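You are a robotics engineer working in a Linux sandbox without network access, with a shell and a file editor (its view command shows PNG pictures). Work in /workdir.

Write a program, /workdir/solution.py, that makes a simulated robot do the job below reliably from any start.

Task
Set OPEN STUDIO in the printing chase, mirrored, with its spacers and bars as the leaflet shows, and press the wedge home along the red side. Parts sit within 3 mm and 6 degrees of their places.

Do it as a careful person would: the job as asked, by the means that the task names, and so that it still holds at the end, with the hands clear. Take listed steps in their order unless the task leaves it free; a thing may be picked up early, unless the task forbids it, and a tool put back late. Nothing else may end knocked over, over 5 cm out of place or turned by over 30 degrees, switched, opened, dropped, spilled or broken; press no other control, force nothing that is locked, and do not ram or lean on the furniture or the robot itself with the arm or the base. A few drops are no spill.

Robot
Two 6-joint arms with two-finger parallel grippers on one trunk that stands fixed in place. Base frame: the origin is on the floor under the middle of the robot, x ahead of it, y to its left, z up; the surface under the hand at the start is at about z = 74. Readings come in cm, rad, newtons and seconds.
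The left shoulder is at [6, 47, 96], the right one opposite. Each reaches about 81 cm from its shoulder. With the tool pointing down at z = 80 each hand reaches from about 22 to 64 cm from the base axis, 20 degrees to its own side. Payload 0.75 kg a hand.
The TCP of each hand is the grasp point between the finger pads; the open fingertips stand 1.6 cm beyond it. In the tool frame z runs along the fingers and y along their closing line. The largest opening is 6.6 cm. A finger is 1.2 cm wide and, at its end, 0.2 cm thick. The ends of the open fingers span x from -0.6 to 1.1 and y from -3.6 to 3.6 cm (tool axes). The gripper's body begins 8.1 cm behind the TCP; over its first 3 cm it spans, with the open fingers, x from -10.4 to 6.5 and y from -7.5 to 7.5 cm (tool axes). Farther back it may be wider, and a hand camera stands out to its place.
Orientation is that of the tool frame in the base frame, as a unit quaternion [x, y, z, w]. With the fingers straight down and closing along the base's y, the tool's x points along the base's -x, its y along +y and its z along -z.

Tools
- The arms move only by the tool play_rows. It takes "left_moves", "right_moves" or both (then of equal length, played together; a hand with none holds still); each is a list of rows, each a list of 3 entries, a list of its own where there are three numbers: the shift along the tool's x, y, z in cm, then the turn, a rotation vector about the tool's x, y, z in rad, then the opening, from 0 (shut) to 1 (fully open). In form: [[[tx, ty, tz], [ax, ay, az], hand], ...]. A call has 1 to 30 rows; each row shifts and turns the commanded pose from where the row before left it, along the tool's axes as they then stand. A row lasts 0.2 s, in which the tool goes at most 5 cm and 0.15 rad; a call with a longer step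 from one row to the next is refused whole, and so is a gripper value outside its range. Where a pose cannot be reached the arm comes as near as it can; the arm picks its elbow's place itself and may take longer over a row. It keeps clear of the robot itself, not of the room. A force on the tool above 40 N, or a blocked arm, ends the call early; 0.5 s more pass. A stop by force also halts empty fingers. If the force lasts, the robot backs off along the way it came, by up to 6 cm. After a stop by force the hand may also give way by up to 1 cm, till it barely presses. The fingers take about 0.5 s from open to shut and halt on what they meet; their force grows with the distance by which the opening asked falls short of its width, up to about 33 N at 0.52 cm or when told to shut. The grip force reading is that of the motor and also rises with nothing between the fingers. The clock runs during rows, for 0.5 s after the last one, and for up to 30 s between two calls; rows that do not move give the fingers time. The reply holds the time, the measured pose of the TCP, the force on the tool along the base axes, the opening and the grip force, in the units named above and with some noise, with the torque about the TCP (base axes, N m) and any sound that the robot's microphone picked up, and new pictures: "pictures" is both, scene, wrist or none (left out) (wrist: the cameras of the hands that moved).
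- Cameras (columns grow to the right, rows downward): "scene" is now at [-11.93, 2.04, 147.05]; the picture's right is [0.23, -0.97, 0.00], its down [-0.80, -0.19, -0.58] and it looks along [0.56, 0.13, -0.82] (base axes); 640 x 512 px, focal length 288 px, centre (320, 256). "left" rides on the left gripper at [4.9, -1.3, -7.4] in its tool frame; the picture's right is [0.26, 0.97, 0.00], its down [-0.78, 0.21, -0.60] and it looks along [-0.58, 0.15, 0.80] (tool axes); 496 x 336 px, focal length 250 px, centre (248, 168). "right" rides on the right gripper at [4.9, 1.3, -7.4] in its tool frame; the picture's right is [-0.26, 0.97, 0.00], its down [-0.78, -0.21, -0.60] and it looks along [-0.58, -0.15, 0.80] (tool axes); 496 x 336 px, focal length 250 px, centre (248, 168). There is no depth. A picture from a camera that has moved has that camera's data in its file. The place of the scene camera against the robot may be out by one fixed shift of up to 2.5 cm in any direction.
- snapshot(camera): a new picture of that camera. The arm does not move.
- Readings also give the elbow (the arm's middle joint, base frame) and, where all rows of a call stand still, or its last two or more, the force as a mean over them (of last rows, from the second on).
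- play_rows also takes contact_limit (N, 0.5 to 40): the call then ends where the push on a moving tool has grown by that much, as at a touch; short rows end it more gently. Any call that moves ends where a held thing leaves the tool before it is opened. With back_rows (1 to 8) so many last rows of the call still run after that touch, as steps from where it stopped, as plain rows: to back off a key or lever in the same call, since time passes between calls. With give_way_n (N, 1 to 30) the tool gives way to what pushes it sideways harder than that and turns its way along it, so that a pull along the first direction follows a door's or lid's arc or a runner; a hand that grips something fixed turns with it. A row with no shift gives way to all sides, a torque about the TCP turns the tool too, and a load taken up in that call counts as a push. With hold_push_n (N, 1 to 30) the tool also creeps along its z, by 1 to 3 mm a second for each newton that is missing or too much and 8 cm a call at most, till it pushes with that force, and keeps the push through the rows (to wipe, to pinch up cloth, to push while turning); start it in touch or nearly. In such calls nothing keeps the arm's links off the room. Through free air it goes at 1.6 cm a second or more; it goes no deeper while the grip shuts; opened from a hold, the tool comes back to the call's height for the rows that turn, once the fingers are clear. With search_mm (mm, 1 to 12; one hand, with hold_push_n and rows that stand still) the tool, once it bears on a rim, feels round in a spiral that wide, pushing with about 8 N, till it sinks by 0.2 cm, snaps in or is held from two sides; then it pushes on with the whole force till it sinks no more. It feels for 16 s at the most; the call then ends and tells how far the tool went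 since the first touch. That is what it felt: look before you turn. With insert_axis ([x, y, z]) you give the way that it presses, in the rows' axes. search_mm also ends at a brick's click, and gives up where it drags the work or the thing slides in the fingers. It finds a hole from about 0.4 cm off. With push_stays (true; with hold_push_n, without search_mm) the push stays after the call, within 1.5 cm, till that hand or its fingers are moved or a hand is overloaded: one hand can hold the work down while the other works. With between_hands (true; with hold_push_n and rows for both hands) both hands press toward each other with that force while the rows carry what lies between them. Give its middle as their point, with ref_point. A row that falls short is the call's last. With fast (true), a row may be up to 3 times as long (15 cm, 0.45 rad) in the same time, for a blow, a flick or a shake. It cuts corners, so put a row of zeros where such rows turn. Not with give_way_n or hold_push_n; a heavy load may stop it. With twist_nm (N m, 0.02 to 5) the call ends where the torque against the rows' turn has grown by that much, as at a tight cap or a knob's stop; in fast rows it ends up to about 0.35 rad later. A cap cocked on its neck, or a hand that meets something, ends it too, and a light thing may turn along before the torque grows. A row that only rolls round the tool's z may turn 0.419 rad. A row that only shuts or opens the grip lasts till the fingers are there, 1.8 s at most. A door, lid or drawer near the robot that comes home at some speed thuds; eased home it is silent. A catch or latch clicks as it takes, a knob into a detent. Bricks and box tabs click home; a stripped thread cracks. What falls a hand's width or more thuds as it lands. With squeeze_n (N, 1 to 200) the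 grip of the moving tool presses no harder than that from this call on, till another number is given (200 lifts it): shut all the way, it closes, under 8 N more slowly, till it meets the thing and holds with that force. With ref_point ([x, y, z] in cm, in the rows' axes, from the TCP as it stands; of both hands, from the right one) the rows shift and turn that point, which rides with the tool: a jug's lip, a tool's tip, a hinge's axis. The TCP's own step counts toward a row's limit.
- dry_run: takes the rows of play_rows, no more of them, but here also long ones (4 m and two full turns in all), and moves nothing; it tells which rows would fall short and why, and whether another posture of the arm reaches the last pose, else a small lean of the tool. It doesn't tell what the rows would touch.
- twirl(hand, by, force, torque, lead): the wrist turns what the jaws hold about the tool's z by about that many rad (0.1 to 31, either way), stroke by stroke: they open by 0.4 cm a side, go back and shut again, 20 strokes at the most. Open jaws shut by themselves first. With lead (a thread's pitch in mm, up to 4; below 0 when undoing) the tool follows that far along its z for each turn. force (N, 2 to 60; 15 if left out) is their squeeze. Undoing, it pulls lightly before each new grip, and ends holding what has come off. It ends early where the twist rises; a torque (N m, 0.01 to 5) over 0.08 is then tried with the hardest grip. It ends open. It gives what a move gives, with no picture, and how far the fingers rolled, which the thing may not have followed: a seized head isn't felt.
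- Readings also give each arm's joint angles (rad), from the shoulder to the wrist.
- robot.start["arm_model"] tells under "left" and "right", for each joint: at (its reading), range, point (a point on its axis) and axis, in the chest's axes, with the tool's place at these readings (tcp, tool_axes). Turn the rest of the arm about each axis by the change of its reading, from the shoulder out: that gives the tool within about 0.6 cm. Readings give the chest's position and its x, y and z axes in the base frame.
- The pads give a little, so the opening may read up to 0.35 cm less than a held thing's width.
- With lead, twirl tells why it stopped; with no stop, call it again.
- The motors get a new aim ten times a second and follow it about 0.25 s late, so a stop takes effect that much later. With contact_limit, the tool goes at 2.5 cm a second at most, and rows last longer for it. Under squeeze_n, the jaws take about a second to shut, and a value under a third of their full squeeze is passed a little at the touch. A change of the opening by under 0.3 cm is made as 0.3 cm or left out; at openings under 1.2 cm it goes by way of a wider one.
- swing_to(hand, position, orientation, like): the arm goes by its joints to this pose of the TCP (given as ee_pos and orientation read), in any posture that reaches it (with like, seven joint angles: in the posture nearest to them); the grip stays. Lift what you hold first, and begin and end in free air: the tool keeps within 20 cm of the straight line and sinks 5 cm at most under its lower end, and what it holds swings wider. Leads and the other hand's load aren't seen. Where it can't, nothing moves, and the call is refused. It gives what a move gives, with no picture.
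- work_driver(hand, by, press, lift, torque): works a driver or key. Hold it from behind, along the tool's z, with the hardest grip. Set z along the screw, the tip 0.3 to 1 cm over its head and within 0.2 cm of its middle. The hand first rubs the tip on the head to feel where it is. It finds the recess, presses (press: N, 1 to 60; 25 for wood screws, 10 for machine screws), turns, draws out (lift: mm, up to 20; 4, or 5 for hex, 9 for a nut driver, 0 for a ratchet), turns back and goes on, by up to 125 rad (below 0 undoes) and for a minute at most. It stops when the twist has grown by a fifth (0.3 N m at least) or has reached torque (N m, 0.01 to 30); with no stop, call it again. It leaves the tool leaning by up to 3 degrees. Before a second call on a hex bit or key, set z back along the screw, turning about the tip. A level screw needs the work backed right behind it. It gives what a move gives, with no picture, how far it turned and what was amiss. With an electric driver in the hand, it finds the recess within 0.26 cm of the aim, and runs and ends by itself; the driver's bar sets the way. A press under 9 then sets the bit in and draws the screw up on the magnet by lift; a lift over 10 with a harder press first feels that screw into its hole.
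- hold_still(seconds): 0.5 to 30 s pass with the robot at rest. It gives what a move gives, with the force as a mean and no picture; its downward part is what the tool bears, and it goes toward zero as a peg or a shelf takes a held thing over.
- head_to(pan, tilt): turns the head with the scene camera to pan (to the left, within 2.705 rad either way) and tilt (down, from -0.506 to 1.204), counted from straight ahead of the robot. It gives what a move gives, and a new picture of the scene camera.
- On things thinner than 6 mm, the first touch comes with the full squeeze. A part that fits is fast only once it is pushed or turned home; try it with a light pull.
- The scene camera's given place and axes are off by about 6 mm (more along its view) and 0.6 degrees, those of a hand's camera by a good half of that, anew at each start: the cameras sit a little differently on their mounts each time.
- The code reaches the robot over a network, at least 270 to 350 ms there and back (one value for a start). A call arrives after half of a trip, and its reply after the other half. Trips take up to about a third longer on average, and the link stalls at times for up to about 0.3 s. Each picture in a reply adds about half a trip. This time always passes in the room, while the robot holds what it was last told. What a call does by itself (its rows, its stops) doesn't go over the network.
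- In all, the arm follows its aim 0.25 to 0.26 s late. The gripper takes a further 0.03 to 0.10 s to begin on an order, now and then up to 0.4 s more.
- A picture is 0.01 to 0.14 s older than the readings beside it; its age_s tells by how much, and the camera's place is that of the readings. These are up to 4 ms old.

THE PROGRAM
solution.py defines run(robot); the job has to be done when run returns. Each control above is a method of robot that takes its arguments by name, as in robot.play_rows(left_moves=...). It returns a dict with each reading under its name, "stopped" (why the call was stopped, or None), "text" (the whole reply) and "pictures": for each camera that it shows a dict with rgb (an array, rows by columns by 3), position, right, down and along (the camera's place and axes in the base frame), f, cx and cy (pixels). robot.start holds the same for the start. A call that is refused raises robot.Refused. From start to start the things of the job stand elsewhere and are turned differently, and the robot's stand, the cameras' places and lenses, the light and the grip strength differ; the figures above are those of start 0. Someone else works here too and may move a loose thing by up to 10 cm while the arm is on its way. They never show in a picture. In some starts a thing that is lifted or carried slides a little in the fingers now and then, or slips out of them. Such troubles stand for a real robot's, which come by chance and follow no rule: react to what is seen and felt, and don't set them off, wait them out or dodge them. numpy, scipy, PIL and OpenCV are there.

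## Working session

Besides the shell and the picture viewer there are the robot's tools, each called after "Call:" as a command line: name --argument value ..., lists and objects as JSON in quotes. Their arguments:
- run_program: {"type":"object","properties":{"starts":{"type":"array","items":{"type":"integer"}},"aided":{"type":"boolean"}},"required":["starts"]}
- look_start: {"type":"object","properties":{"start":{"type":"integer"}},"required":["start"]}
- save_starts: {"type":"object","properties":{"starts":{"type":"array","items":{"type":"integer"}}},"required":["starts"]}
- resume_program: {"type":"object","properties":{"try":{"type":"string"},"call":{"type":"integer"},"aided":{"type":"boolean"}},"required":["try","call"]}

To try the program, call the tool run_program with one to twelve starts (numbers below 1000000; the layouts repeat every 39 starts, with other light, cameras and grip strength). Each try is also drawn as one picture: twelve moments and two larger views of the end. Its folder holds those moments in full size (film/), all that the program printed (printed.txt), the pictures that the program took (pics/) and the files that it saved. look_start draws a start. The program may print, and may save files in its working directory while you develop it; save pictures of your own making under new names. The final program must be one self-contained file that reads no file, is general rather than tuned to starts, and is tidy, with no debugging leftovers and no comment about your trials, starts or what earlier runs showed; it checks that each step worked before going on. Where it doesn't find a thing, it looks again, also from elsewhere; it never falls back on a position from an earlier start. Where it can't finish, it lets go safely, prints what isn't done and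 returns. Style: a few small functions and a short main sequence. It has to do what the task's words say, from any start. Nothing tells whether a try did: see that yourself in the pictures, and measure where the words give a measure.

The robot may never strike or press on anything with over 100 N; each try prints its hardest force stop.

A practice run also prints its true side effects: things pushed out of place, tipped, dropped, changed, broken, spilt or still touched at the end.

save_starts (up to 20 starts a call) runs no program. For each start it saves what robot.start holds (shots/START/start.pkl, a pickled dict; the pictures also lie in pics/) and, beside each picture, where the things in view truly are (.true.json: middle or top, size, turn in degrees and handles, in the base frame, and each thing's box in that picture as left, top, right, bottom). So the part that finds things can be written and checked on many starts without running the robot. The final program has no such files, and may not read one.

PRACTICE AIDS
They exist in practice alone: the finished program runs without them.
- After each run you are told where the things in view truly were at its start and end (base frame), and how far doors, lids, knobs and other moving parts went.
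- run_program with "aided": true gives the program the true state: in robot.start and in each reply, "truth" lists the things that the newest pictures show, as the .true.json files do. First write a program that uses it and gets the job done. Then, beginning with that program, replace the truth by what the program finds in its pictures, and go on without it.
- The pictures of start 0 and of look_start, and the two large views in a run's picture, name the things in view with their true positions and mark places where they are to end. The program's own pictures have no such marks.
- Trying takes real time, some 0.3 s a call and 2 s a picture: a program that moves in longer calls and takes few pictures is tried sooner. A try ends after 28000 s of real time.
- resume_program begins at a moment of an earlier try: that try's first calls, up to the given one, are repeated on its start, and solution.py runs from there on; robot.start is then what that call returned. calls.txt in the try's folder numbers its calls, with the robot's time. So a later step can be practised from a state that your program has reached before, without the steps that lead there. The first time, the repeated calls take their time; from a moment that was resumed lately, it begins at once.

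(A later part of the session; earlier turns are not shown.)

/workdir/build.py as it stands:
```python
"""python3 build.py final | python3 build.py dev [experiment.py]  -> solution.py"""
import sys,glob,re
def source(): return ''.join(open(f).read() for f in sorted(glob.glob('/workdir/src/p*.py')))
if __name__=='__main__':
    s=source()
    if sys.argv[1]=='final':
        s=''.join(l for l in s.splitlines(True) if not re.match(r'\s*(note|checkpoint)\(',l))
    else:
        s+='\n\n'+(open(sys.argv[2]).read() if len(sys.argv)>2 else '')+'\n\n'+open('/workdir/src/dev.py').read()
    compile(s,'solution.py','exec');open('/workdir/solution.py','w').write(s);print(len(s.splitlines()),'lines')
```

```bash
cd /workdir && cat src/p5_hand.py src/p6_survey.py
```

```text
# ---------------------------------------------------------------- a hand: soft joints, a camera and a gripper

BIAS = rad([0, 0.53, 0, 0, 0, 0])                       # command less reading of each joint at rest
SAG = rad([0, 1.5, 0.87, 0.83, 0.6, 0])                 # how that grows with the joint's load
FRICTION = rad([0.25, 0.25, 0.48, 0.15, 0.14, 0.35])    # and how much more it is in the way that the joint moved
LOAD_FRICTION = rad([0, 0.53, 0, 0, 0, 0])
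ROBOT_BODY = Shape((1, 1, 1), "dark", boxes=[((-30, -70, 0), (18.5, 70, 84.7)), ((-9, 35, 0), (13.5, 59, 103)),
                                             ((-9, -59, 0), (13.5, -35, 103))])


class Hand:
    def __init__(self, robot, world, name):
        self.robot, self.world, self.name, self.side = robot, world, name, SIDES[name]
        self.cells = slice(0, 28) if name == "left" else slice(28, 56)
        self.read(robot.start)
        self.bias, self.last_view, self.opening = BIAS, self.q, OPENING
        self.command = self.q + self.lag(self.q, 0)
        self.mounts, self.wood = [], None
        self.mount = (shift(4.85, 1.285 * self.side, -7.385) @ turn(Z, rad(-165.18 * self.side))
                      @ turn(Y, rad(36.63)) @ turn(Z, -np.pi / 2))
        self.nominal_mount = self.mount
        self.held = self.grasp = None       # the thing in the fingers and its pose in the hand's frame
        self.held_width, self.out = 0, True     # out: not parked

    def read(self, reply):
        self.q, self.width = np.delete(reply[self.name + "_joint angles"], 2), reply[self.name + "_width"]
        self.reply = reply
        self.world.snapped |= "snap" in reply.get("heard", "") or "click" in reply.get("heard", "")
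        note("!heard" if "heard" in reply else "", reply.get("heard"))

    # The true pose differs from the read one by joint offsets, sag, and twists at the base and the tool.

    def error_frames(self):
        errors = self.world.errors[self.cells]
        base = nudged(shift(shoulder(self.side)), errors[10:16]) @ shift(-shoulder(self.side))
        return base, nudged(np.eye(4), errors[16:22] + errors[22:])

    def loads(self, q):
        frames = joint_frames(self.side, q)
        moments = [np.cross(frames[j][..., :3, :3] @ joint_axes(self.side)[j],
                            frames[-1][..., :3, 3] - frames[j][..., :3, 3])[..., 2] for j in range(1, 5)]
        return np.stack(moments, -1) / 50

    def joint_errors(self, q):
        errors = self.world.errors[self.cells]
        return errors[:6] + (self.loads(q) * errors[6:10]) @ np.eye(6)[1:5]

    def pose_at(self, q):
        base, tool = self.error_frames()
        return base @ forward(self.side, q + self.joint_errors(q)) @ tool

    def joints_for(self, pose):
        base, tool = self.error_frames()
        q = inverse(self.side, inv(base) @ pose @ inv(tool))
        return q - self.joint_errors(q - self.joint_errors(q))

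    def error_slopes(self):
        pose, joints = self.pose, jacobian(self.side, self.q + self.joint_errors(self.q))
        axes = np.kron(np.eye(2), pose[:3, :3])
        return np.c_[joints, joints[:, 1:5] * self.loads(self.q), lever(pose[:3, 3] - shoulder(self.side)), axes, axes]

    @property
    def pose(self):
        return self.pose_at(self.q)

    @property
    def other(self):
        return self.world.hands[self.name == "left"]

    def reaches(self, poses):
        return within_range(self.joints_for(poses))

    # Moving

    def lag(self, q, ways):
        """How far the joints stay behind their command when they come to q in the given ways (+1 or -1)."""
        loads = self.loads(q) @ np.eye(6)[1:5]
        return self.bias + loads * SAG + ways * (FRICTION + np.abs(loads) * LOAD_FRICTION)

    def play(self, commands, **options):
        """Send joint commands as rows of tool steps; False if the robot ended the call early."""
        stations = [self.command]
        for command in commands:
            stations += list(np.linspace(stations[-1], command, int(np.abs(command - stations[-1]).sum() / 0.135) + 2)[1:])
        stations = np.array(stations)
        poses = forward(self.side, stations)
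        steps = [twist_between(np.eye(4), inv(a) @ b) for a, b in zip(poses, poses[1:])]
        rows = [[step[:3].tolist(), step[3:].tolist(), self.opening / OPENING] for step in steps]
        for first in range(0, len(rows), 30):
            self.read(self.robot.play_rows(**{self.name + "_moves": rows[first:first + 30]}, **options))
            if self.held:
                self.held.pose = self.pose @ self.grasp
            unreached = re.search(r"out of reach.*?row (\d+)", self.reply["text"])
            if unreached or self.reply["stopped"]:
                note("!cut short", self.reply["stopped"], [(k, v) for k, v in self.reply.items() if "reach" in k])
                self.command = self.q if self.reply["stopped"] else stations[first + int(unreached[1]) - 1]
                return False
        self.command = commands[-1]
        return True

    def drive(self, path, learn=True, **options):
        """Take the joints through a path, commanding ahead by their lag and learning from the miss."""
        ways = np.sign(np.round(np.diff(np.vstack([self.q, path]), axis=0), 6))
        leads = self.lag(path, ways)
        commands = np.vstack([self.q + leads[0], path + leads])
        gap = int(np.abs(commands[0] - self.command).sum() / 0.07) + 1
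        if not self.play(np.vstack([np.linspace(self.command, commands[0], gap + 1)[1:], commands[1:]]), **options):
            raise Trouble(f"the {self.name} arm was stopped: {self.reply['stopped'] or 'out of reach'}")
        if learn:
            self.bias = self.bias + 0.25 * np.clip(path[-1] - self.q, -0.012, 0.012) * np.abs(ways[-1])

    def line(self, target, stride=0.7, **options):
        """Move the hand straight to a nearby pose."""
        start = self.pose
        twist = twist_between(start, target)
        count = int(max(norm(twist[:3]) / stride, norm(twist[3:]) / 0.05)) + 1
        path = self.joints_for(nudged(start, np.linspace(0, 1, count + 1)[1:, None] * twist))
        if not within_range(path, 0.04).all():
            raise Trouble(f"the {self.name} arm cannot reach along its way")
        self.drive(path, **options)

    def settle(self, target, tolerance=0.1):
        """Go to a pose, then trim it with as few joints as will do, since each one that moves adds scatter."""
        scale = np.array([1, 1, 1, 5, 5, 5])
        self.line(target)
        for _ in range(4):
            error = twist_between(self.pose, target) * scale
            if norm(error[:3]) > 1.1 or (norm(error[:3]) < tolerance and norm(error[3:]) < 2 * tolerance):
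                break
            slopes = self.error_slopes()[:, :6] * scale[:, None] * grid(*[(0, 1)] * 6)[1:, None]
            steps = np.linalg.pinv(slopes) @ error
            costs = norm((slopes @ steps[..., None])[..., 0] - error, axis=1) ** 2 + (slopes ** 2).sum((1, 2)) * 4e-6
            self.drive(self.q + steps[costs.argmin()][None])
        note("settled", norm(self.pose[:3, 3] - target[:3, 3]))
        if norm(self.pose[:3, 3] - target[:3, 3]) > 0.35:
            raise Trouble(f"the {self.name} hand has met something")

    def shove(self, target):
        """Go on to a pose against a load, commanding beyond it by what the joints give."""
        self.line(target, learn=False)
        for _ in range(2):
            short = np.clip(self.joints_for(target) - self.q, -0.05, 0.05)
            if (norm(self.pose[:3, 3] - target[:3, 3]) < 0.5
                    or not self.play(np.linspace(self.command, self.command + short, 5)[1:])):
                break

    def set_opening(self, opening, **options):
        before, self.opening = self.opening, float(np.clip(opening, 0, OPENING))
        if self.opening != before:
            self.play(np.array([self.command] * 2), **options)

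    def rise(self, height, way=Z):
        """Back off by up to this much, as far as the arm reaches."""
        for target in shift(np.outer(np.linspace(height, 0.5, 4), way)) @ self.pose:
            if within_range(self.joints_for(target), 0.03):
                return self.line(target, stride=1.2, learn=False)

    # Holding

    def take(self, thing, width, squeeze=200):
        """Shut the fingers on a thing, which lines itself up between them."""
        opening, tips = self.opening, shift(TIP_MIDDLE, 0, TIP)
        self.set_opening(0, squeeze_n=squeeze)
        note("take", thing, width, self.width, inv(self.pose) @ thing.pose)
        if not -0.55 < self.width - width < 0.3:
            self.set_opening(opening)
            thing.misses += 1
            raise Trouble(f"the fingers missed the {thing.kind}")
        grasp = inv(self.pose) @ thing.pose
        across = grasp[:3, np.abs(grasp[1, :3]).argmax()]
        self.grasp = tips @ turn(np.cross(across * np.sign(across[1]), Y)) @ inv(tips) @ grasp
        self.grasp[1, 3] = 0
        self.held, self.held_width, thing.held, thing.placed = thing, self.width, True, False

    def release(self, more):
        """Open the fingers by so much more than the held thing's width."""
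        thing, self.held = self.held, None
        self.set_opening(self.held_width + 0.2 + more)
        thing.held = self.other.held is thing
        if not thing.held:
            pose = levelled(thing.pose)
            pose[2, 3] = self.world.ground(thing.position) + thing.shape.height(pose)
            self.world.reset(thing, pose, TUMBLED * 0.6)

    def inspect_load(self, picture):
        """Measure how the held thing sits in the fingers; False if it does not show there."""
        thing, pose = self.held, self.pose @ self.grasp
        about_tips = np.kron(np.eye(2), self.pose[:3, :3]) @ lever(self.grasp[:3, 3] - (TIP_MIDDLE, 0, TIP))
        for scale in (1, 3):
            root = about_tips * (0.15 * scale, 0.04, 0.15 * scale, 0.05, 0.05 * scale, 0.03)
            guesses = nudged(pose, grid(np.linspace(-1.5, 1.5, 2 * scale + 3), (0,), (0,), (0,), (-1.5, 0, 1.5), (0,))
                             @ root.T)
            matches = [fit(picture, thing.shape, guess, root @ root.T, search=False) for guess in guesses]
            match = max(matches + [fit(picture, thing.shape, pose, root @ root.T)], key=lambda match: match.score)
            match = fit(picture, thing.shape, pose, root @ root.T, search=False, start=match.pose)
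            note("load", thing, match, twist_between(self.grasp, inv(self.pose) @ match.pose))
            if match.score > (0.8 if scale == 1 else 0.68):
                self.grasp, thing.pose = inv(self.pose) @ match.pose, match.pose
                return True
        return False

    # Keeping clear

    def balls(self, width, load=None):
        """The hand's balls, with points on the edges of a load (shape, pose in the hand)."""
        if load is None:
            return hand_balls(width)
        shape, grasp = load
        points = grid(*[np.linspace(-half, half, int(half * 1.6) + 2) for half in shape.half])
        return np.vstack([hand_balls(width), np.c_[apply(grasp, points), np.zeros(len(points))]])

    def clearance(self, poses, balls, without=()):
        """Least gap to the things, the table and the robot at each of the poses; the body counts as wider."""
        points = apply(poses, balls[:, :3])
        low, high = points.min((0, 1)) - 6, points.max((0, 1)) + 6
        near = [(shape, pose) for shape, pose in self.world.placed(self.held, *without)
                if ((pose[:3, 3] + shape.radius > low) & (pose[:3, 3] - shape.radius < high)).all()]
        if self.other.held and self.other.held not in without:
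            near.append((HAND, self.other.pose))
        gaps = Solids(near + [(ROBOT_BODY, UPRIGHT)]).distance(points.reshape(-1, 3)).reshape(points.shape[:2])
        return (np.minimum(gaps, points[..., 2] - TABLE) - balls[:, 3] - 0.3 * (balls[:, 3] > 0)).min(1)

    def joint_path(self, stations, stride):
        path = []
        for a, b in zip(stations, stations[1:]):
            travel = norm(np.diff(forward(self.side, np.linspace(a, b, 5))[:, :3, 3], axis=0), axis=1).max() * 4
            path += list(np.linspace(a, b, int(max(travel / stride, np.abs(b - a).sum() / 0.13)) + 2)[1:])

    def travel(self, target):
        """Go to a pose by a way that is clear, staying as low as the things on the table allow."""
        balls = self.balls(round(max(self.width, self.opening), 1), self.held and (self.held.shape, self.grasp))
        ends, goal = np.array([self.pose, target]), self.joints_for(target)
        margins = np.minimum(self.clearance(ends, balls) - 0.15, 1.0)
        detours = grid((0, -4, -9, -15), (0, -6, 6), (0, 1.5, 3.5, 7, 12))
        for detour in sorted(detours, key=lambda detour: norm(detour * (1.5, 1.6, 1))):
            stations = [self.q, *self.joints_for(shift(detour) @ ends)[:2 * detour.any()], goal]
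            if not within_range(np.array(stations[1:]), 0.04).all():
                continue
            path = self.joint_path(stations, 2.2 if self.held else 3.2)
            poses = self.pose_at(path)
            needed = np.minimum(margins + 0.25 * norm(poses[:, None, :3, 3] - ends[:, :3, 3], axis=2), 1).min(1)
            if (self.clearance(poses, balls) > needed).all():
                return self.fly(path)
        raise NoWay(f"the {self.name} arm finds no clear way")

    def fly(self, path):
        """Drive through free air, where a wide miss means that the robot's command is not what it is taken for."""
        bias = self.bias
        self.drive(path)
        if norm(self.pose[:3, 3] - self.pose_at(path[-1])[:3, 3]) > 0.9:
            note("!resync", self.q - path[-1])
            self.command, self.bias = self.command + self.q - path[-1], bias
            self.drive(self.joint_path([self.q, path[-1]], 1))

    def park(self):
        if self.out:
            self.travel(shift(29, -41 * self.side, 98) @ DOWN)
            self.out = False

    def make_way(self):
        """Get the other hand out of this one's way."""
        self.other.park()
        self.out = True

    # Seeing

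    def calibrate(self, data):
        """Find where the camera sits from the open fingertips in its picture, and the table's colour."""
        picture, about_eye = Picture(data, self.nominal_mount), lever(-self.nominal_mount[:3, 3])
        spread = about_eye @ np.diag([0.3, 0.3, 0.45, 0.003, 0.003, 0.003]) ** 2 @ about_eye.T
        match = fit(picture, FINGERTIPS, UPRIGHT, spread)
        if match.score > 0.8:
            self.mounts.append(twist_between(self.nominal_mount, inv(match.pose) @ self.nominal_mount))
            self.mount = nudged(self.nominal_mount, np.median(self.mounts, 0))
        if self.wood is None:
            red, green, blue = np.moveaxis(picture.log, -1, 0)
            warm = (red - blue > 0.3) & (red - green < 0.45) & (red > np.median(red))
            self.wood = np.median(picture.log[warm], 0) if warm.mean() > 0.05 else None

    def see(self):
        """Take a picture and bring the known things up to date with it."""
        self.read(self.robot.play_rows(**{self.name + "_moves": [[[0, 0, 0], [0, 0, 0], self.opening / OPENING]]},
                                       pictures="wrist"))
        data = self.reply["pictures"][self.name]
        return self.study(data)

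    def study(self, data):
        if self.width > OPENING - 0.1 and len(self.mounts) < 3:
            self.calibrate(data)
        self.world.drift(self, norm(self.q - self.last_view))
        self.last_view, picture = self.q, Picture(data, self.pose @ self.mount)
        picture.mask_fingers(self.pose, self.width)
        picture.sort_colours(np.log([200, 160, 110]) if self.wood is None else self.wood)
        self.world.count += 1
        if self.held and self.inspect_load(picture):
            self.held.seen = self.world.count
        self.world.observe(self, picture)
        return picture

    def aim(self, point, distance, bearing):
        """A clear pose from which the camera sees a point, as nearly from the given direction as it can."""
        outward = np.cross(point - shoulder(self.side), Z)
        outward /= norm(outward)
        yaw, lean, roll = rad(grid(range(0, 360, 20), (-15, 0, 15, 30, 45), (-20, 0, 20))).T
        poses = turn(outward, lean) @ turn(np.cross(outward, Z), roll) @ turn(Z, yaw) @ DOWN
        sights = (poses @ self.mount)[:, :3, :3] @ (0, -0.22, 0.975)
        poses[:, :3, 3] = point - distance * sights - apply(poses, self.mount[:3, 3])
        joints, balls, solids = self.joints_for(poses), hand_balls(OPENING), Solids(
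            [(thing.shape, thing.pose) for thing in self.world.all("leaflet")])
        costs = norm(sights + bearing / norm(bearing), axis=1) + 0.08 * norm(joints - self.q, axis=1)
        for k in np.argsort(costs):
            if (within_range(joints[k]) and self.clearance(poses[k][None], balls)[0] > 2
                    and not solids.hide(point - distance * sights[k], point[None])[0]):
                return poses[k]
        return None


# ---------------------------------------------------------------- finding the things

TOPPLED = [turn(axis, angle) for axis in (Y, X) for angle in (np.pi / 2, -np.pi / 2)] + [turn(Y, np.pi)]


def look(world, point, distance, bearing=(-0.3, 0, 1), hands=None):
    """Have the nearest hand that can do so take a picture of a point; gives the hand and the picture."""
    point = np.array(point, float)
    for hand in hands or sorted(world.hands, key=lambda hand: norm(point - shoulder(hand.side)) - 12 * hand.out):
        pose = hand.aim(point, distance, np.array(bearing, float))
        if pose is not None:
            hand.make_way()
            hand.opening = 0 if hand.held else OPENING
            try:
                hand.travel(pose)
            except NoWay:
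                continue
            return hand, hand.see()
    return None, None


def scan(hand, picture, centre, kinds, toppled=False):
    """Take in all things of the given kinds that show round a point of a picture."""
    world = hand.world
    if any(kind in LETTER_WIDTH for kind in kinds):
        world.discover(hand, picture, spot_letters(picture, centre, 16))
    for kind in kinds:
        rests = TOPPLED * toppled if kind in LETTER_WIDTH else [UPRIGHT]
        rests = rests + {"wedge": TOPPLED[2:3], "spacer": TOPPLED[2:3] * toppled}.get(kind, [])
        for rest in rests * (world.lacks(kind) or kind in FLAT_KINDS):
            world.discover(hand, picture, spot_boxes(picture, kind, rest, centre, 26 if kind in FLAT_KINDS else 18))


def find_chase(world, hand, around):
    """Find the chase from high up, so that this hand learns where it is in relation to it."""
    for offset in sorted(grid((0, -9, 7), (0, -12, 12), (0,)), key=norm):
        _, picture = look(world, around + offset, 36, (-0.45, -0.1 * hand.side, 1), [hand])
        if picture and not world.shown("chase"):
            scan(hand, picture, around + offset, ["chase"])
            world.observe(hand, picture)
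        if picture and world.shown("chase"):
            return world.chase
    raise Trouble(f"the {hand.name} hand does not find the chase")


def inspect(world, thing, bearing):
    """Look closely at a doubtful find; at a fallen letter from the side that shows its face or its foot."""
    thing.inspected, side = True, thing.pose[:3, 2] * (1, 1, 0)
    look(world, thing.position, 12 + 1.5 * thing.shape.radius, Z - side * np.sign(side[0]) if thing.fallen else bearing)


def search(world, kinds, around):
    """Look over the table, from a place outward and from several sides, till none of the kinds is lacking."""
    sweeps = (((0, 0), (-0.3, 0, 1)), ((6, 6), (-0.1, 0.5, 1)), ((0, 6), (-0.1, -0.5, 1)), ((6, 0), (0.2, 0, 1)))
    stations = [(norm(point - around) + 14 * k, point, bearing, k > 0) for k, (offset, bearing) in enumerate(sweeps)
                for point in world.home[:3, 3] + grid(range(-17, 15, 10), range(-36, 48, 12), (0,)) + (*offset, 0)]
    stations = [(0, around, (-0.3, 0, 1), False)] + sorted(stations, key=lambda station: station[0])
    for _, point, bearing, toppled in stations[:60]:
        hand, picture = look(world, point, 24, bearing)
        if picture:
            scan(hand, picture, point, kinds, toppled or sum(world.lacks(kind) for kind in kinds) == 1)
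        for thing in world.things[:]:
            if thing.kind in kinds and world.lacks(thing.kind) and not (thing.sure or thing.misses or thing.inspected):
                inspect(world, thing, bearing)
        if not any(world.lacks(kind) for kind in kinds):
            return
    raise Trouble("not found: " + ", ".join(kind for kind in kinds if world.lacks(kind)))


def survey(world):
    """Find the chase with both hands, then the boards beside it and everything that goes into it."""
    for hand in world.hands:
        if not hand.mounts:
            hand.see()
    for hand, board, kinds in zip(world.hands, BOARDS, (LETTERS, PARTS)):
        chase = find_chase(world, hand, np.array([49, 4 - 4 * hand.side, TABLE]))
        if not world.all("leaflet"):
            behind = shift(chase.position + (15, 0, 14)) @ turn(Z, -np.pi / 2)
            world.add("leaflet", behind, [2.5, 2.5, 0.01, 0.001, 0.001, 0.04])
        middle = chase.position - 21 * hand.side * Y
        for point, distance in ((middle - 2 * X, 34), (chase.position, 24), (middle - 2 * X, 27)):
            _, picture = look(world, point, distance, (-0.45, -0.2 * hand.side, 1), [hand])
            if picture and not any(thing.sure for thing in world.all(board)):
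                scan(hand, picture, middle, [board])
        world.home = chase.pose
        search(world, kinds, middle)
    return True
```

```bash
cd /workdir && cat src/p7_plan.py src/dev.py
```

```text
# ---------------------------------------------------------------- planning grips and moves

GRIP_DEPTH = {"spacer": 0.6, "bar": 0.6, "wedge": 0.9}      # of the fingertips under the top; letters: 0.85
HOVER = 3.5                                                 # height over a grip from which a hand looks at it
NEVER = 1000                                                # the cost of what cannot be done


@dataclass
class Move:
    hand: Hand
    grip: np.ndarray        # pose of the hand in the thing's frame
    width: float
    opening: float
    target: np.ndarray      # where the thing is let go
    cost: float


def upright_frame(pose, closing):
    """Axes of a thing renamed so that z points up and y is its given closing axis."""
    up = np.abs(pose[2, :3]).argmax()
    frame, y, z = np.eye(4), np.eye(3)[closing], np.eye(3)[up] * np.sign(pose[2, up])
    frame[:3, :3] = np.c_[np.cross(y, z), y, z]
    return frame


def grip_choices(kind, pose, square=False, shallow=False):
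    """Poses of the hand in the frame of a thing that lies as given, with the width and cost of each.

    Square grips close exactly along the thing's y and lean little; the others also serve at the edge of reach.
    """
    shape, choices = SHAPES[kind], []
    for closing in (1,) if square else range(3):
        if closing == np.abs(pose[2, :3]).argmax() or shape.half[closing] > 2:
            continue
        frame = upright_frame(pose, closing)
        length, width, top = shape.half @ np.abs(frame[:3, :3])
        offsets = np.linspace(-1, 1, 5) * 4.5 if length > 4 else np.linspace(-1, 1, 3) * max(length - 0.7, 0.2)
        pitches, rolls, skews = range(-8, 9), np.arctan(np.linspace(-0.33, 0.33, 5) / width), (-0.25, 0, 0.25)
        leans = (range(-4, 5), (0,), (0,)) if square else (pitches, rolls, skews)
        offset, pitch, roll, skew, flip, rise = grid(offsets, *leans, (0, np.pi), (0, 0.3, 0.45)[:1 + 2 * shallow]).T
        tips = shift(np.outer(offset, X) + np.outer(max(top - GRIP_DEPTH.get(kind, 0.85), 0.7 - top) + rise, Z))
        tools = turn(Z, skew) @ turn(Y, pitch * rad(7.5)) @ turn(X, roll) @ turn(Z, flip) @ DOWN
        costs = 0.05 * pitch ** 2 + 12 * np.abs(roll) * width + 10 * np.abs(skew) + 0.6 * np.abs(offset) / offsets[-1]
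        choices.append((frame @ tips @ tools @ FROM_TIPS, np.full(len(costs), 2 * width), costs + 4 * rise))
    return [np.concatenate(column) for column in zip(*choices)]


def reach_cost(hand, poses):
    """Nothing for poses well within an arm's reach, more near its limits, and NEVER beyond them or at the trunk."""
    joints = hand.joints_for(poses)
    slack = np.minimum(joints - JOINT_MIN, JOINT_MAX - joints).min(-1)
    at_trunk = norm(np.maximum(apply(poses, HAND_CORNERS) - ROBOT_BODY.boxes[0, 1], 0), axis=-1).min(-1) < 2.4
    return np.where((slack > 0.02) & ~at_trunk, 1.5 * np.maximum(1 - slack / 0.25, 0), NEVER)


def approach(pose, grip, heights):
    """Poses of the hand at heights over a grip, along the thing's own upward axis."""
    return pose @ shift(np.outer(heights, upright_frame(pose, 0)[:3, 2])) @ grip


def way_in(hand, thing, grip, width):
    """The cost of how tightly the fingers pass to a grip, and the opening with which they do so best."""
    poses, ways = approach(thing.pose, grip, (0, 1, 2, HOVER)), []
    for opening in width + np.array([1.7, 1.1, 0.7]):
        ways.append((hand.clearance(poses, hand_balls(opening)).min(), opening))
        if not -0.5 < ways[-1][0] < 0.55:
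            break
    gap, opening = max(ways)
    return 8 * max(0.6 - gap, 0) if gap > 0.15 else NEVER, opening


def lift_needed(hand, thing, pose, width):
    """How far over its seat a thing must be let go for the fingers to clear the chase and what is in it."""
    lifts = np.arange(0.1, 1.0, 0.05)
    poses = shift(np.outer(lifts, Z)) @ pose
    clear = np.all([hand.clearance(poses, hand_balls(width + more), [thing]) > gap
                    for more, gap in ((0.3, 0.1), (0.7, 0.15))], 0)
    return lifts[clear.argmax()] if clear.any() else NEVER


def cheapest(world, thing, choices, ending, least=0):
    """The cheapest move by one of the grips; ending(hand, grip, width) gives the cost and place of its release."""
    grips, widths, costs = choices
    options = [(cost, hand, grip, width) for hand in world.hands if not hand.held
               for cost, grip, width in zip(costs + reach_cost(hand, thing.pose @ grips), grips, widths)]
    best = Move(None, None, 0, 0, None, NEVER)
    for cost, hand, grip, width in sorted(options, key=lambda option: option[0]):
        if cost + least >= best.cost:
            break
        tightness, opening = way_in(hand, thing, grip, width)
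        if cost + tightness + least < best.cost:
            release, target = ending(hand, grip, width)
            best = min(best, Move(hand, grip, width, opening, target, cost + tightness + release), key=BY_COST)
    return best


def seats_for(kind, seat):
    return [target for target in seat @ SHAPES[kind].alike if target[2, 2] > 0.5]


def plan_seating(world, thing, seat):
    """The best single move that takes a thing to its seat in the chase."""
    def ending(hand, grip, width):
        cost, target = min(((2 * reach_cost(hand, target @ grip), target) for target in seats_for(thing.kind, seat)),
                           key=FIRST)
        return cost + (3 * lift_needed(hand, thing, target @ grip, width) if cost < NEVER else 0), target
    if not thing.upright:
        return Move(None, None, 0, 0, None, NEVER)
    return cheapest(world, thing, grip_choices(thing.kind, thing.pose, True, world.in_chase(thing)), ending)


def free_spots(world, thing, orientation):
    """Poses in which a thing can be put down on the bare table, well clear of the others and of the chase's way."""
    shape, home = thing.shape, world.home[:3, 3]
    places = grid(np.arange(max(home[0] - 22, 25), home[0] + 4, 3.5), home[1] + np.arange(-42, 43, 3.5), (TABLE,))
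    poses = (shift(places + Z * shape.height(orientation))[:, None] @ turn(Z, rad(np.arange(0, 360, 45)))
             @ orientation).reshape(-1, 4, 4)
    points = apply(poses, grid(np.linspace(-1, 1, 2 + int(shape.half[0])), (-1, 1), (-1, 1)) * shape.half)
    solids = Solids(world.placed(thing) + [(SHAPES["chase"], work_place(world))])
    gaps = np.array([solids.distance(outline * (1, 1, 0) + (TABLE + 0.4) * Z).min() for outline in points])
    return poses[(gaps > 2.8) & (points[..., 0].min(1) > home[0] - 24.5)]


def work_place(world):
    """Where the chase is filled: drawn toward the robot, so that the hands reach it upright."""
    return shift(-np.clip(world.home[0, 3] - 37, 0, 17) * X) @ world.home


def seating_costs(world, kind, poses, seat):
    """Cost of the move to its seat for a thing in each of these poses, going by reach alone."""
    poses = poses @ SHAPES[kind].alike[(poses[0] @ SHAPES[kind].alike)[:, 2, 2].argmax()]
    best = 40 - 15 * poses[:, 2, 2] + 0.2 * norm(poses[:, :2, 3] - seat[:2, 3], axis=1)
    for hand, target in itertools.product(world.hands, seats_for(kind, seat) * int(poses[0, 2, 2] > 0.9)):
        grips, _, costs = grip_choices(kind, poses[0], square=True)
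        costs = costs + 2 * reach_cost(hand, target @ grips)
        for k in np.argsort(costs)[:6]:
            best = np.minimum(best, costs[k] + reach_cost(hand, poses @ grips[k]))
    return best


def plan_staging(world, thing, seat):
    """The best move that puts a thing down where, and turned as, it is easier to take to its seat.

    A thing on its side is rolled nearly a quarter turn between a grip and a release that lean opposite ways.
    """
    level = shift(-thing.position) @ levelled(thing.pose)
    rolled = thing.shape.radius < 4 and not thing.upright
    spins = [0 * Z] + [axis for axis in np.r_[np.eye(3), -np.eye(3)] if rolled and abs(level[2, :3] @ axis) < 0.5]
    targets, later = [], []
    for spin in spins:
        spots = free_spots(world, thing, level @ turn(spin, np.pi / 2))
        targets += list(spots @ turn(spin, -0.2))
        later += list(seating_costs(world, thing.kind, spots, seat)) if len(spots) else []
    if not targets:
        raise Trouble("no free place on the table")
    targets = np.array(targets)
    targets[:, 2, 3] = TABLE + thing.shape.height(targets) + 0.1
    distances = norm(targets[:, :3, 3] - thing.position, axis=1)
    later = later + 0.03 * distances + 3 * thing.staged * (distances < 5)

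    def ending(hand, grip, width):
        costs = np.where((targets @ grip)[:, 2, 2] < -0.62, later, NEVER)
        near = np.argsort(costs)[:300]
        costs = costs[near] + reach_cost(hand, targets[near] @ grip)
        for k in np.argsort(costs)[:5]:
            poses = shift(np.outer((0, HOVER), Z)) @ targets[near[k]] @ grip
            if hand.clearance(poses, hand_balls(width + 1), [thing]).min() > 0.15:
                return costs[k], targets[near[k]]
        return NEVER, None
    choices = grip_choices(thing.kind, thing.pose, shallow=world.in_chase(thing))
    return cheapest(world, thing, choices, ending, later.min() + 0.5)


def plan_handover(world, wedge, seat):
    """The best move that holds a lying wedge out by one end, half raised, for the other hand to take by its top."""
    level = shift(-wedge.position) @ levelled(wedge.pose)
    raised = max(level @ turn(X, rad([-55, 55])), key=lambda pose: pose[2, 2])
    places = grid((28, 33, 38, 43), world.chase.position[1] + np.array([-26, -21, -16, 16, 21]), (TABLE + 4.5,))
    targets = (shift(places)[:, None] @ turn(Z, rad(np.arange(0, 360, 15))) @ raised).reshape(-1, 4, 4)
    takes, _, leans = grip_choices("wedge", UPRIGHT, square=True)
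    later = {}
    for hand in world.hands:
        seating = np.min([reach_cost(hand, target @ takes) for target in seats_for("wedge", seat)], 0)
        later[hand.other] = (leans + 2 * seating + reach_cost(hand, targets[:, None] @ takes)
                             + NEVER * (targets[:, 1, 2:3] * hand.side > -0.35))

    def ending(hand, grip, width):
        apart = (takes[:, 0, 3] - grip[0, 3]) * np.sign(grip[0, 3]) < -5.5
        apart &= (takes[:, 0, 2] - grip[0, 2]) * np.sign(grip[0, 3]) > -0.15
        costs = (later[hand][:, apart].min(1, initial=NEVER) + reach_cost(hand, targets @ grip)
                 + 0.03 * norm(targets[:, :3, 3] - wedge.position, axis=1))
        for k in np.argsort(costs)[:min(8, (costs < NEVER).sum())]:
            take = takes[apart][later[hand][k, apart].argmin()]
            if min(hand.clearance((targets[k] @ tool)[None], hand.balls(OPENING, (wedge.shape, inv(tool))), [wedge])[0]
                   for tool in (grip, take)) > 1:
                return costs[k], targets[k]
        return NEVER, None
    grips, widths, costs = grip_choices("wedge", wedge.pose)
    return cheapest(world, wedge, (grips, widths, costs + NEVER * (np.abs(grips[:, 0, 3]) < 3)), ending, 1.5)


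def plan_push(world, path, opening, facing):
    """Cost, hand and its poses in the chase's frame, for the best way to take the fingertips along a path."""
    inside, ways = [thing for thing in world.things if thing.placed] + [world.chase], []
    pitches = np.arange(-4, 5)
    for hand, flip in itertools.product(world.hands, (UPRIGHT, HALF_TURN)):
        choices = path[:, None] @ facing @ turn(Y, pitches * rad(7.5)) @ flip @ DOWN @ FROM_TIPS
        costs = reach_cost(hand, world.chase.pose @ choices) + 0.05 * pitches ** 2
        poses = choices[np.arange(len(path)), costs.argmin(1)]
        blocked = hand.clearance(world.chase.pose @ poses, hand_balls(opening), inside).min() < 0.1
        ways.append((costs.min(1).max() - 0.5 * hand.out + NEVER * blocked, hand, poses))
    return min(ways, key=FIRST)


def layout():
    """Kind and pose in the chase of each part, in the order of setting: each row from the right."""
    parts, far = [], INNER[1]
    for row in (("spacer", *"OPEN", "spacer"), ("bar",), tuple("STUDIO"), ("bar",), ("wedge",)):
        right = INNER[0] - 0.15 * (len(row) == 1)
        for kind in row:
            half = SHAPES[kind].half
            parts.append((kind, shift(right - half[0], far - half[1], FLOOR + half[2])))
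            right -= 2 * half[0]
        far -= 2 * half[1]
    return parts
# ---- development harness
import pickle, time, traceback
np.set_printoptions(precision=2,suppress=True,linewidth=200)
LOG=[];DEV={'call':0,'truth':[],'world':None}
def fmt(a):
    if isinstance(a,Thing): return f'{a.kind}#{a.slot}'
    if isinstance(a,Hand): return a.name
    if isinstance(a,Match): return f'[s{a.score:.2f} n{a.count} {fmt(a.pose)}]'
    if isinstance(a,np.ndarray) and a.shape==(4,4): return f'({a[0,3]:.2f},{a[1,3]:.2f},{a[2,3]:.2f} y{np.degrees(heading(a)):.1f} t{np.degrees(np.arccos(np.clip(a[2,2],-1,1))):.1f})'
    if isinstance(a,(float,np.floating)): return f'{a:.2f}'
    return str(a)
def note(*a):
    if a[0]=='': return
    LOG.append(f"{DEV['call']:4d} "+' '.join(fmt(x) for x in a))
    if a[0] in ('!trouble','!dropped','!cut short','!earlier','!heard','!resync'): print(LOG[-1][:150])
def kind_of(t):
    n=t['name']
    if n.startswith('letter'): return n.split()[1].upper()
    if n=='furniture board': return 'bar board' if t['size'][0]<20 else 'letter board'
    return {'printing chase':'chase','metal spacer':'spacer','spacing bar':'bar','locking wedge':'wedge','forme leaflet':'leaflet'}.get(n,n)
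class Recorder:
    def __init__(s,robot): s.robot,s.start,s.Refused,s.calls=robot,robot.start,robot.Refused,[];s.keep('start',{},robot.start)
    def keep(s,name,kw,r):
        c={k:v for k,v in r.items() if k!='pictures'};c['pictures']={n:{k:v for k,v in p.items() if k!='rgb'} for n,p in (r.get('pictures') or {}).items()}
        s.calls.append((name,kw,c));DEV['call']=len(s.calls)-1
        if r.get('pictures') and r.get('truth'): DEV['truth']=r['truth']
    def __getattr__(s,name):
        def f(**kw):
            r=getattr(s.robot,name)(**kw);s.keep(name,kw,r);return r
        return f
_run=globals().get('run')
def run(robot):
    rec=Recorder(robot);t=time.time()
    try: _run(rec)
    except Exception: print(traceback.format_exc()[-1200:])
    finally:
        print(f'calls {len(rec.calls)} pics {sum(bool(c[2]["pictures"]) for c in rec.calls)} real {time.time()-t:.0f}s cpu {time.process_time():.0f}s clock {rec.calls[-1][2]["clock"]:.0f}')
        open('log.txt','w').write('\n'.join(LOG)+'\n');pickle.dump(rec.calls,open('rec.pkl','wb'));pickle.dump(SNAPS,open('snaps.pkl','wb'));pickle.dump(CHECKS,open('checks.pkl','wb'))
def all_truth(calls):
    T={}
    for c in calls:
        for t in c[2].get('truth') or []: T[(t['name'],tuple(t['centre']))]=t
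    return list(T.values())
def compare(world,truth):
    """rigid-align estimates with truth"""
    pairs=[]
    for th in world.things:
        c=[t for t in truth if kind_of(t)==th.kind]
        if c: pairs.append((th,min(c,key=lambda t:norm(np.array(t['centre'])-th.position))))
    A=np.array([th.position for th,t in pairs if th.kind!='leaflet']);B=np.array([t['centre'] for th,t in pairs if th.kind!='leaflet'])
    w=np.ones(len(A))
    for _ in range(4):
        a,b=np.average(A,0,w),np.average(B,0,w);H=((A-a)[:,:2]*w[:,None]).T@(B-b)[:,:2];ang=np.arctan2(H[0,1]-H[1,0],H[0,0]+H[1,1])
        M=shift(b[0],b[1],0)@turn(Z,ang)@shift(-a[0],-a[1],0);w=1/(1+(norm(apply(M,A)-B,axis=1)/.3)**2)
    out=[]
    for th,t in pairs:
        P=M@th.pose;e=P[:3,3]-t['centre'];per=180 if len(th.shape.alike)>1 else 360
        dy=(np.degrees(heading(P))-t['yaw']+per/2)%per-per/2;tilt=np.degrees(np.arccos(np.clip(P[2,2],-1,1)));tilt=min(tilt,180-tilt) if th.kind in('spacer','bar') else tilt
        dt=tilt-t['tilt'];dt=(dt+45)%90-45 if th.kind=='bar' else dt
        out.append((th,e,dy,dt))
    return M,out,[kind_of(t) for t in truth if not any(t is u for _,u in pairs)]
def compare_now(world,calls):
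    truth=all_truth(calls)
    if not truth: return
    M,out,missing=compare(world,truth);print(fmt(M),'missing',missing,[k for k in FLAT_KINDS+('A','R') if not world.all(k)],'rms',np.round(np.sqrt(np.median([e**2 for _,e,_,_ in out],0)),2))
    for th,e,dy,dt in out:
        if norm(e)>.8 or (th.kind!='spacer' and (abs(dy)>6 or abs(dt)>8)) or th.misses: print('   ',fmt(th),np.round(e,2),f'{dy:.1f} {dt:.1f} flat{th.flat:d} m{th.misses} s{th.sightings} d{th.detail:.1f} r{th.rating:.2f}')
def true_misfit(kind,slot):
    T=DEV['truth'];c=[t for t in T if kind_of(t)=='chase'];P=[t for t in T if kind_of(t)==kind]
    if c: DEV['chase']=c[0]
    if not P or 'chase' not in DEV: return 'n/a'
    c=DEV['chase'];C=shift(*c['centre'])@turn(Z,rad(c['yaw']));t=min(P,key=lambda t:norm(apply(C,slot[:3,3])-t['centre']))
    d=apply(inv(C),t['centre'])-slot[:3,3]
    return f"true({d[0]:.1f},{d[1]:.1f},{d[2]:.1f} y{(t['yaw']-c['yaw']+90)%180-90:.0f} t{t['tilt']}) ch{c['centre'][:2]}{c['yaw']:.0f}"
SNAPS=[];CHECKS={}
def checkpoint(world):
    CHECKS[DEV['call']]=pickle.dumps(([dict(t.__dict__) for t in world.things],{k:[t.slot for t in v] if k=='forme' else v for k,v in world.__dict__.items() if k not in('things','hands')},[{k:v for k,v in h.__dict__.items() if k not in('world','held','robot','reply')} for h in world.hands]))
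def restore(robot,blob):
    T,W,H=pickle.loads(blob);w=World(robot);w.__dict__.update(W)
    for d in T: t=Thing(d['kind'],d['pose'],d['slot']);t.__dict__.update(d);w.things.append(t)
    w.forme=[[t for t in w.things if t.slot==k][0] for k in w.forme]
    for h,d in zip(w.hands,H): h.__dict__.update(d);h.robot=robot;h.read(robot.start)
    return w
_study=Hand.study
def study(s,data):
    before=[(t.kind,t.slot,t.pose.copy(),t.held,t.placed) for t in s.world.things];g=s.grasp if s.held else None;hp=s.pose
    p=_study(s,data)
    SNAPS.append(dict(call=DEV['call'],hand=s.name,hand_before=hp,hand_pose=s.pose,mount=s.mount,width=s.width,wood=s.wood,before=before,grasp_before=g,grasp=s.grasp if s.held else None,things=[(t.kind,t.slot,t.pose.copy(),t.held,t.placed) for t in s.world.things]))
    return p
Hand.study=study
```

```bash
cd /workdir && python3 build.py dev && python3 -c "import solution" && echo ok
```

```text
2173 lines
ok
```

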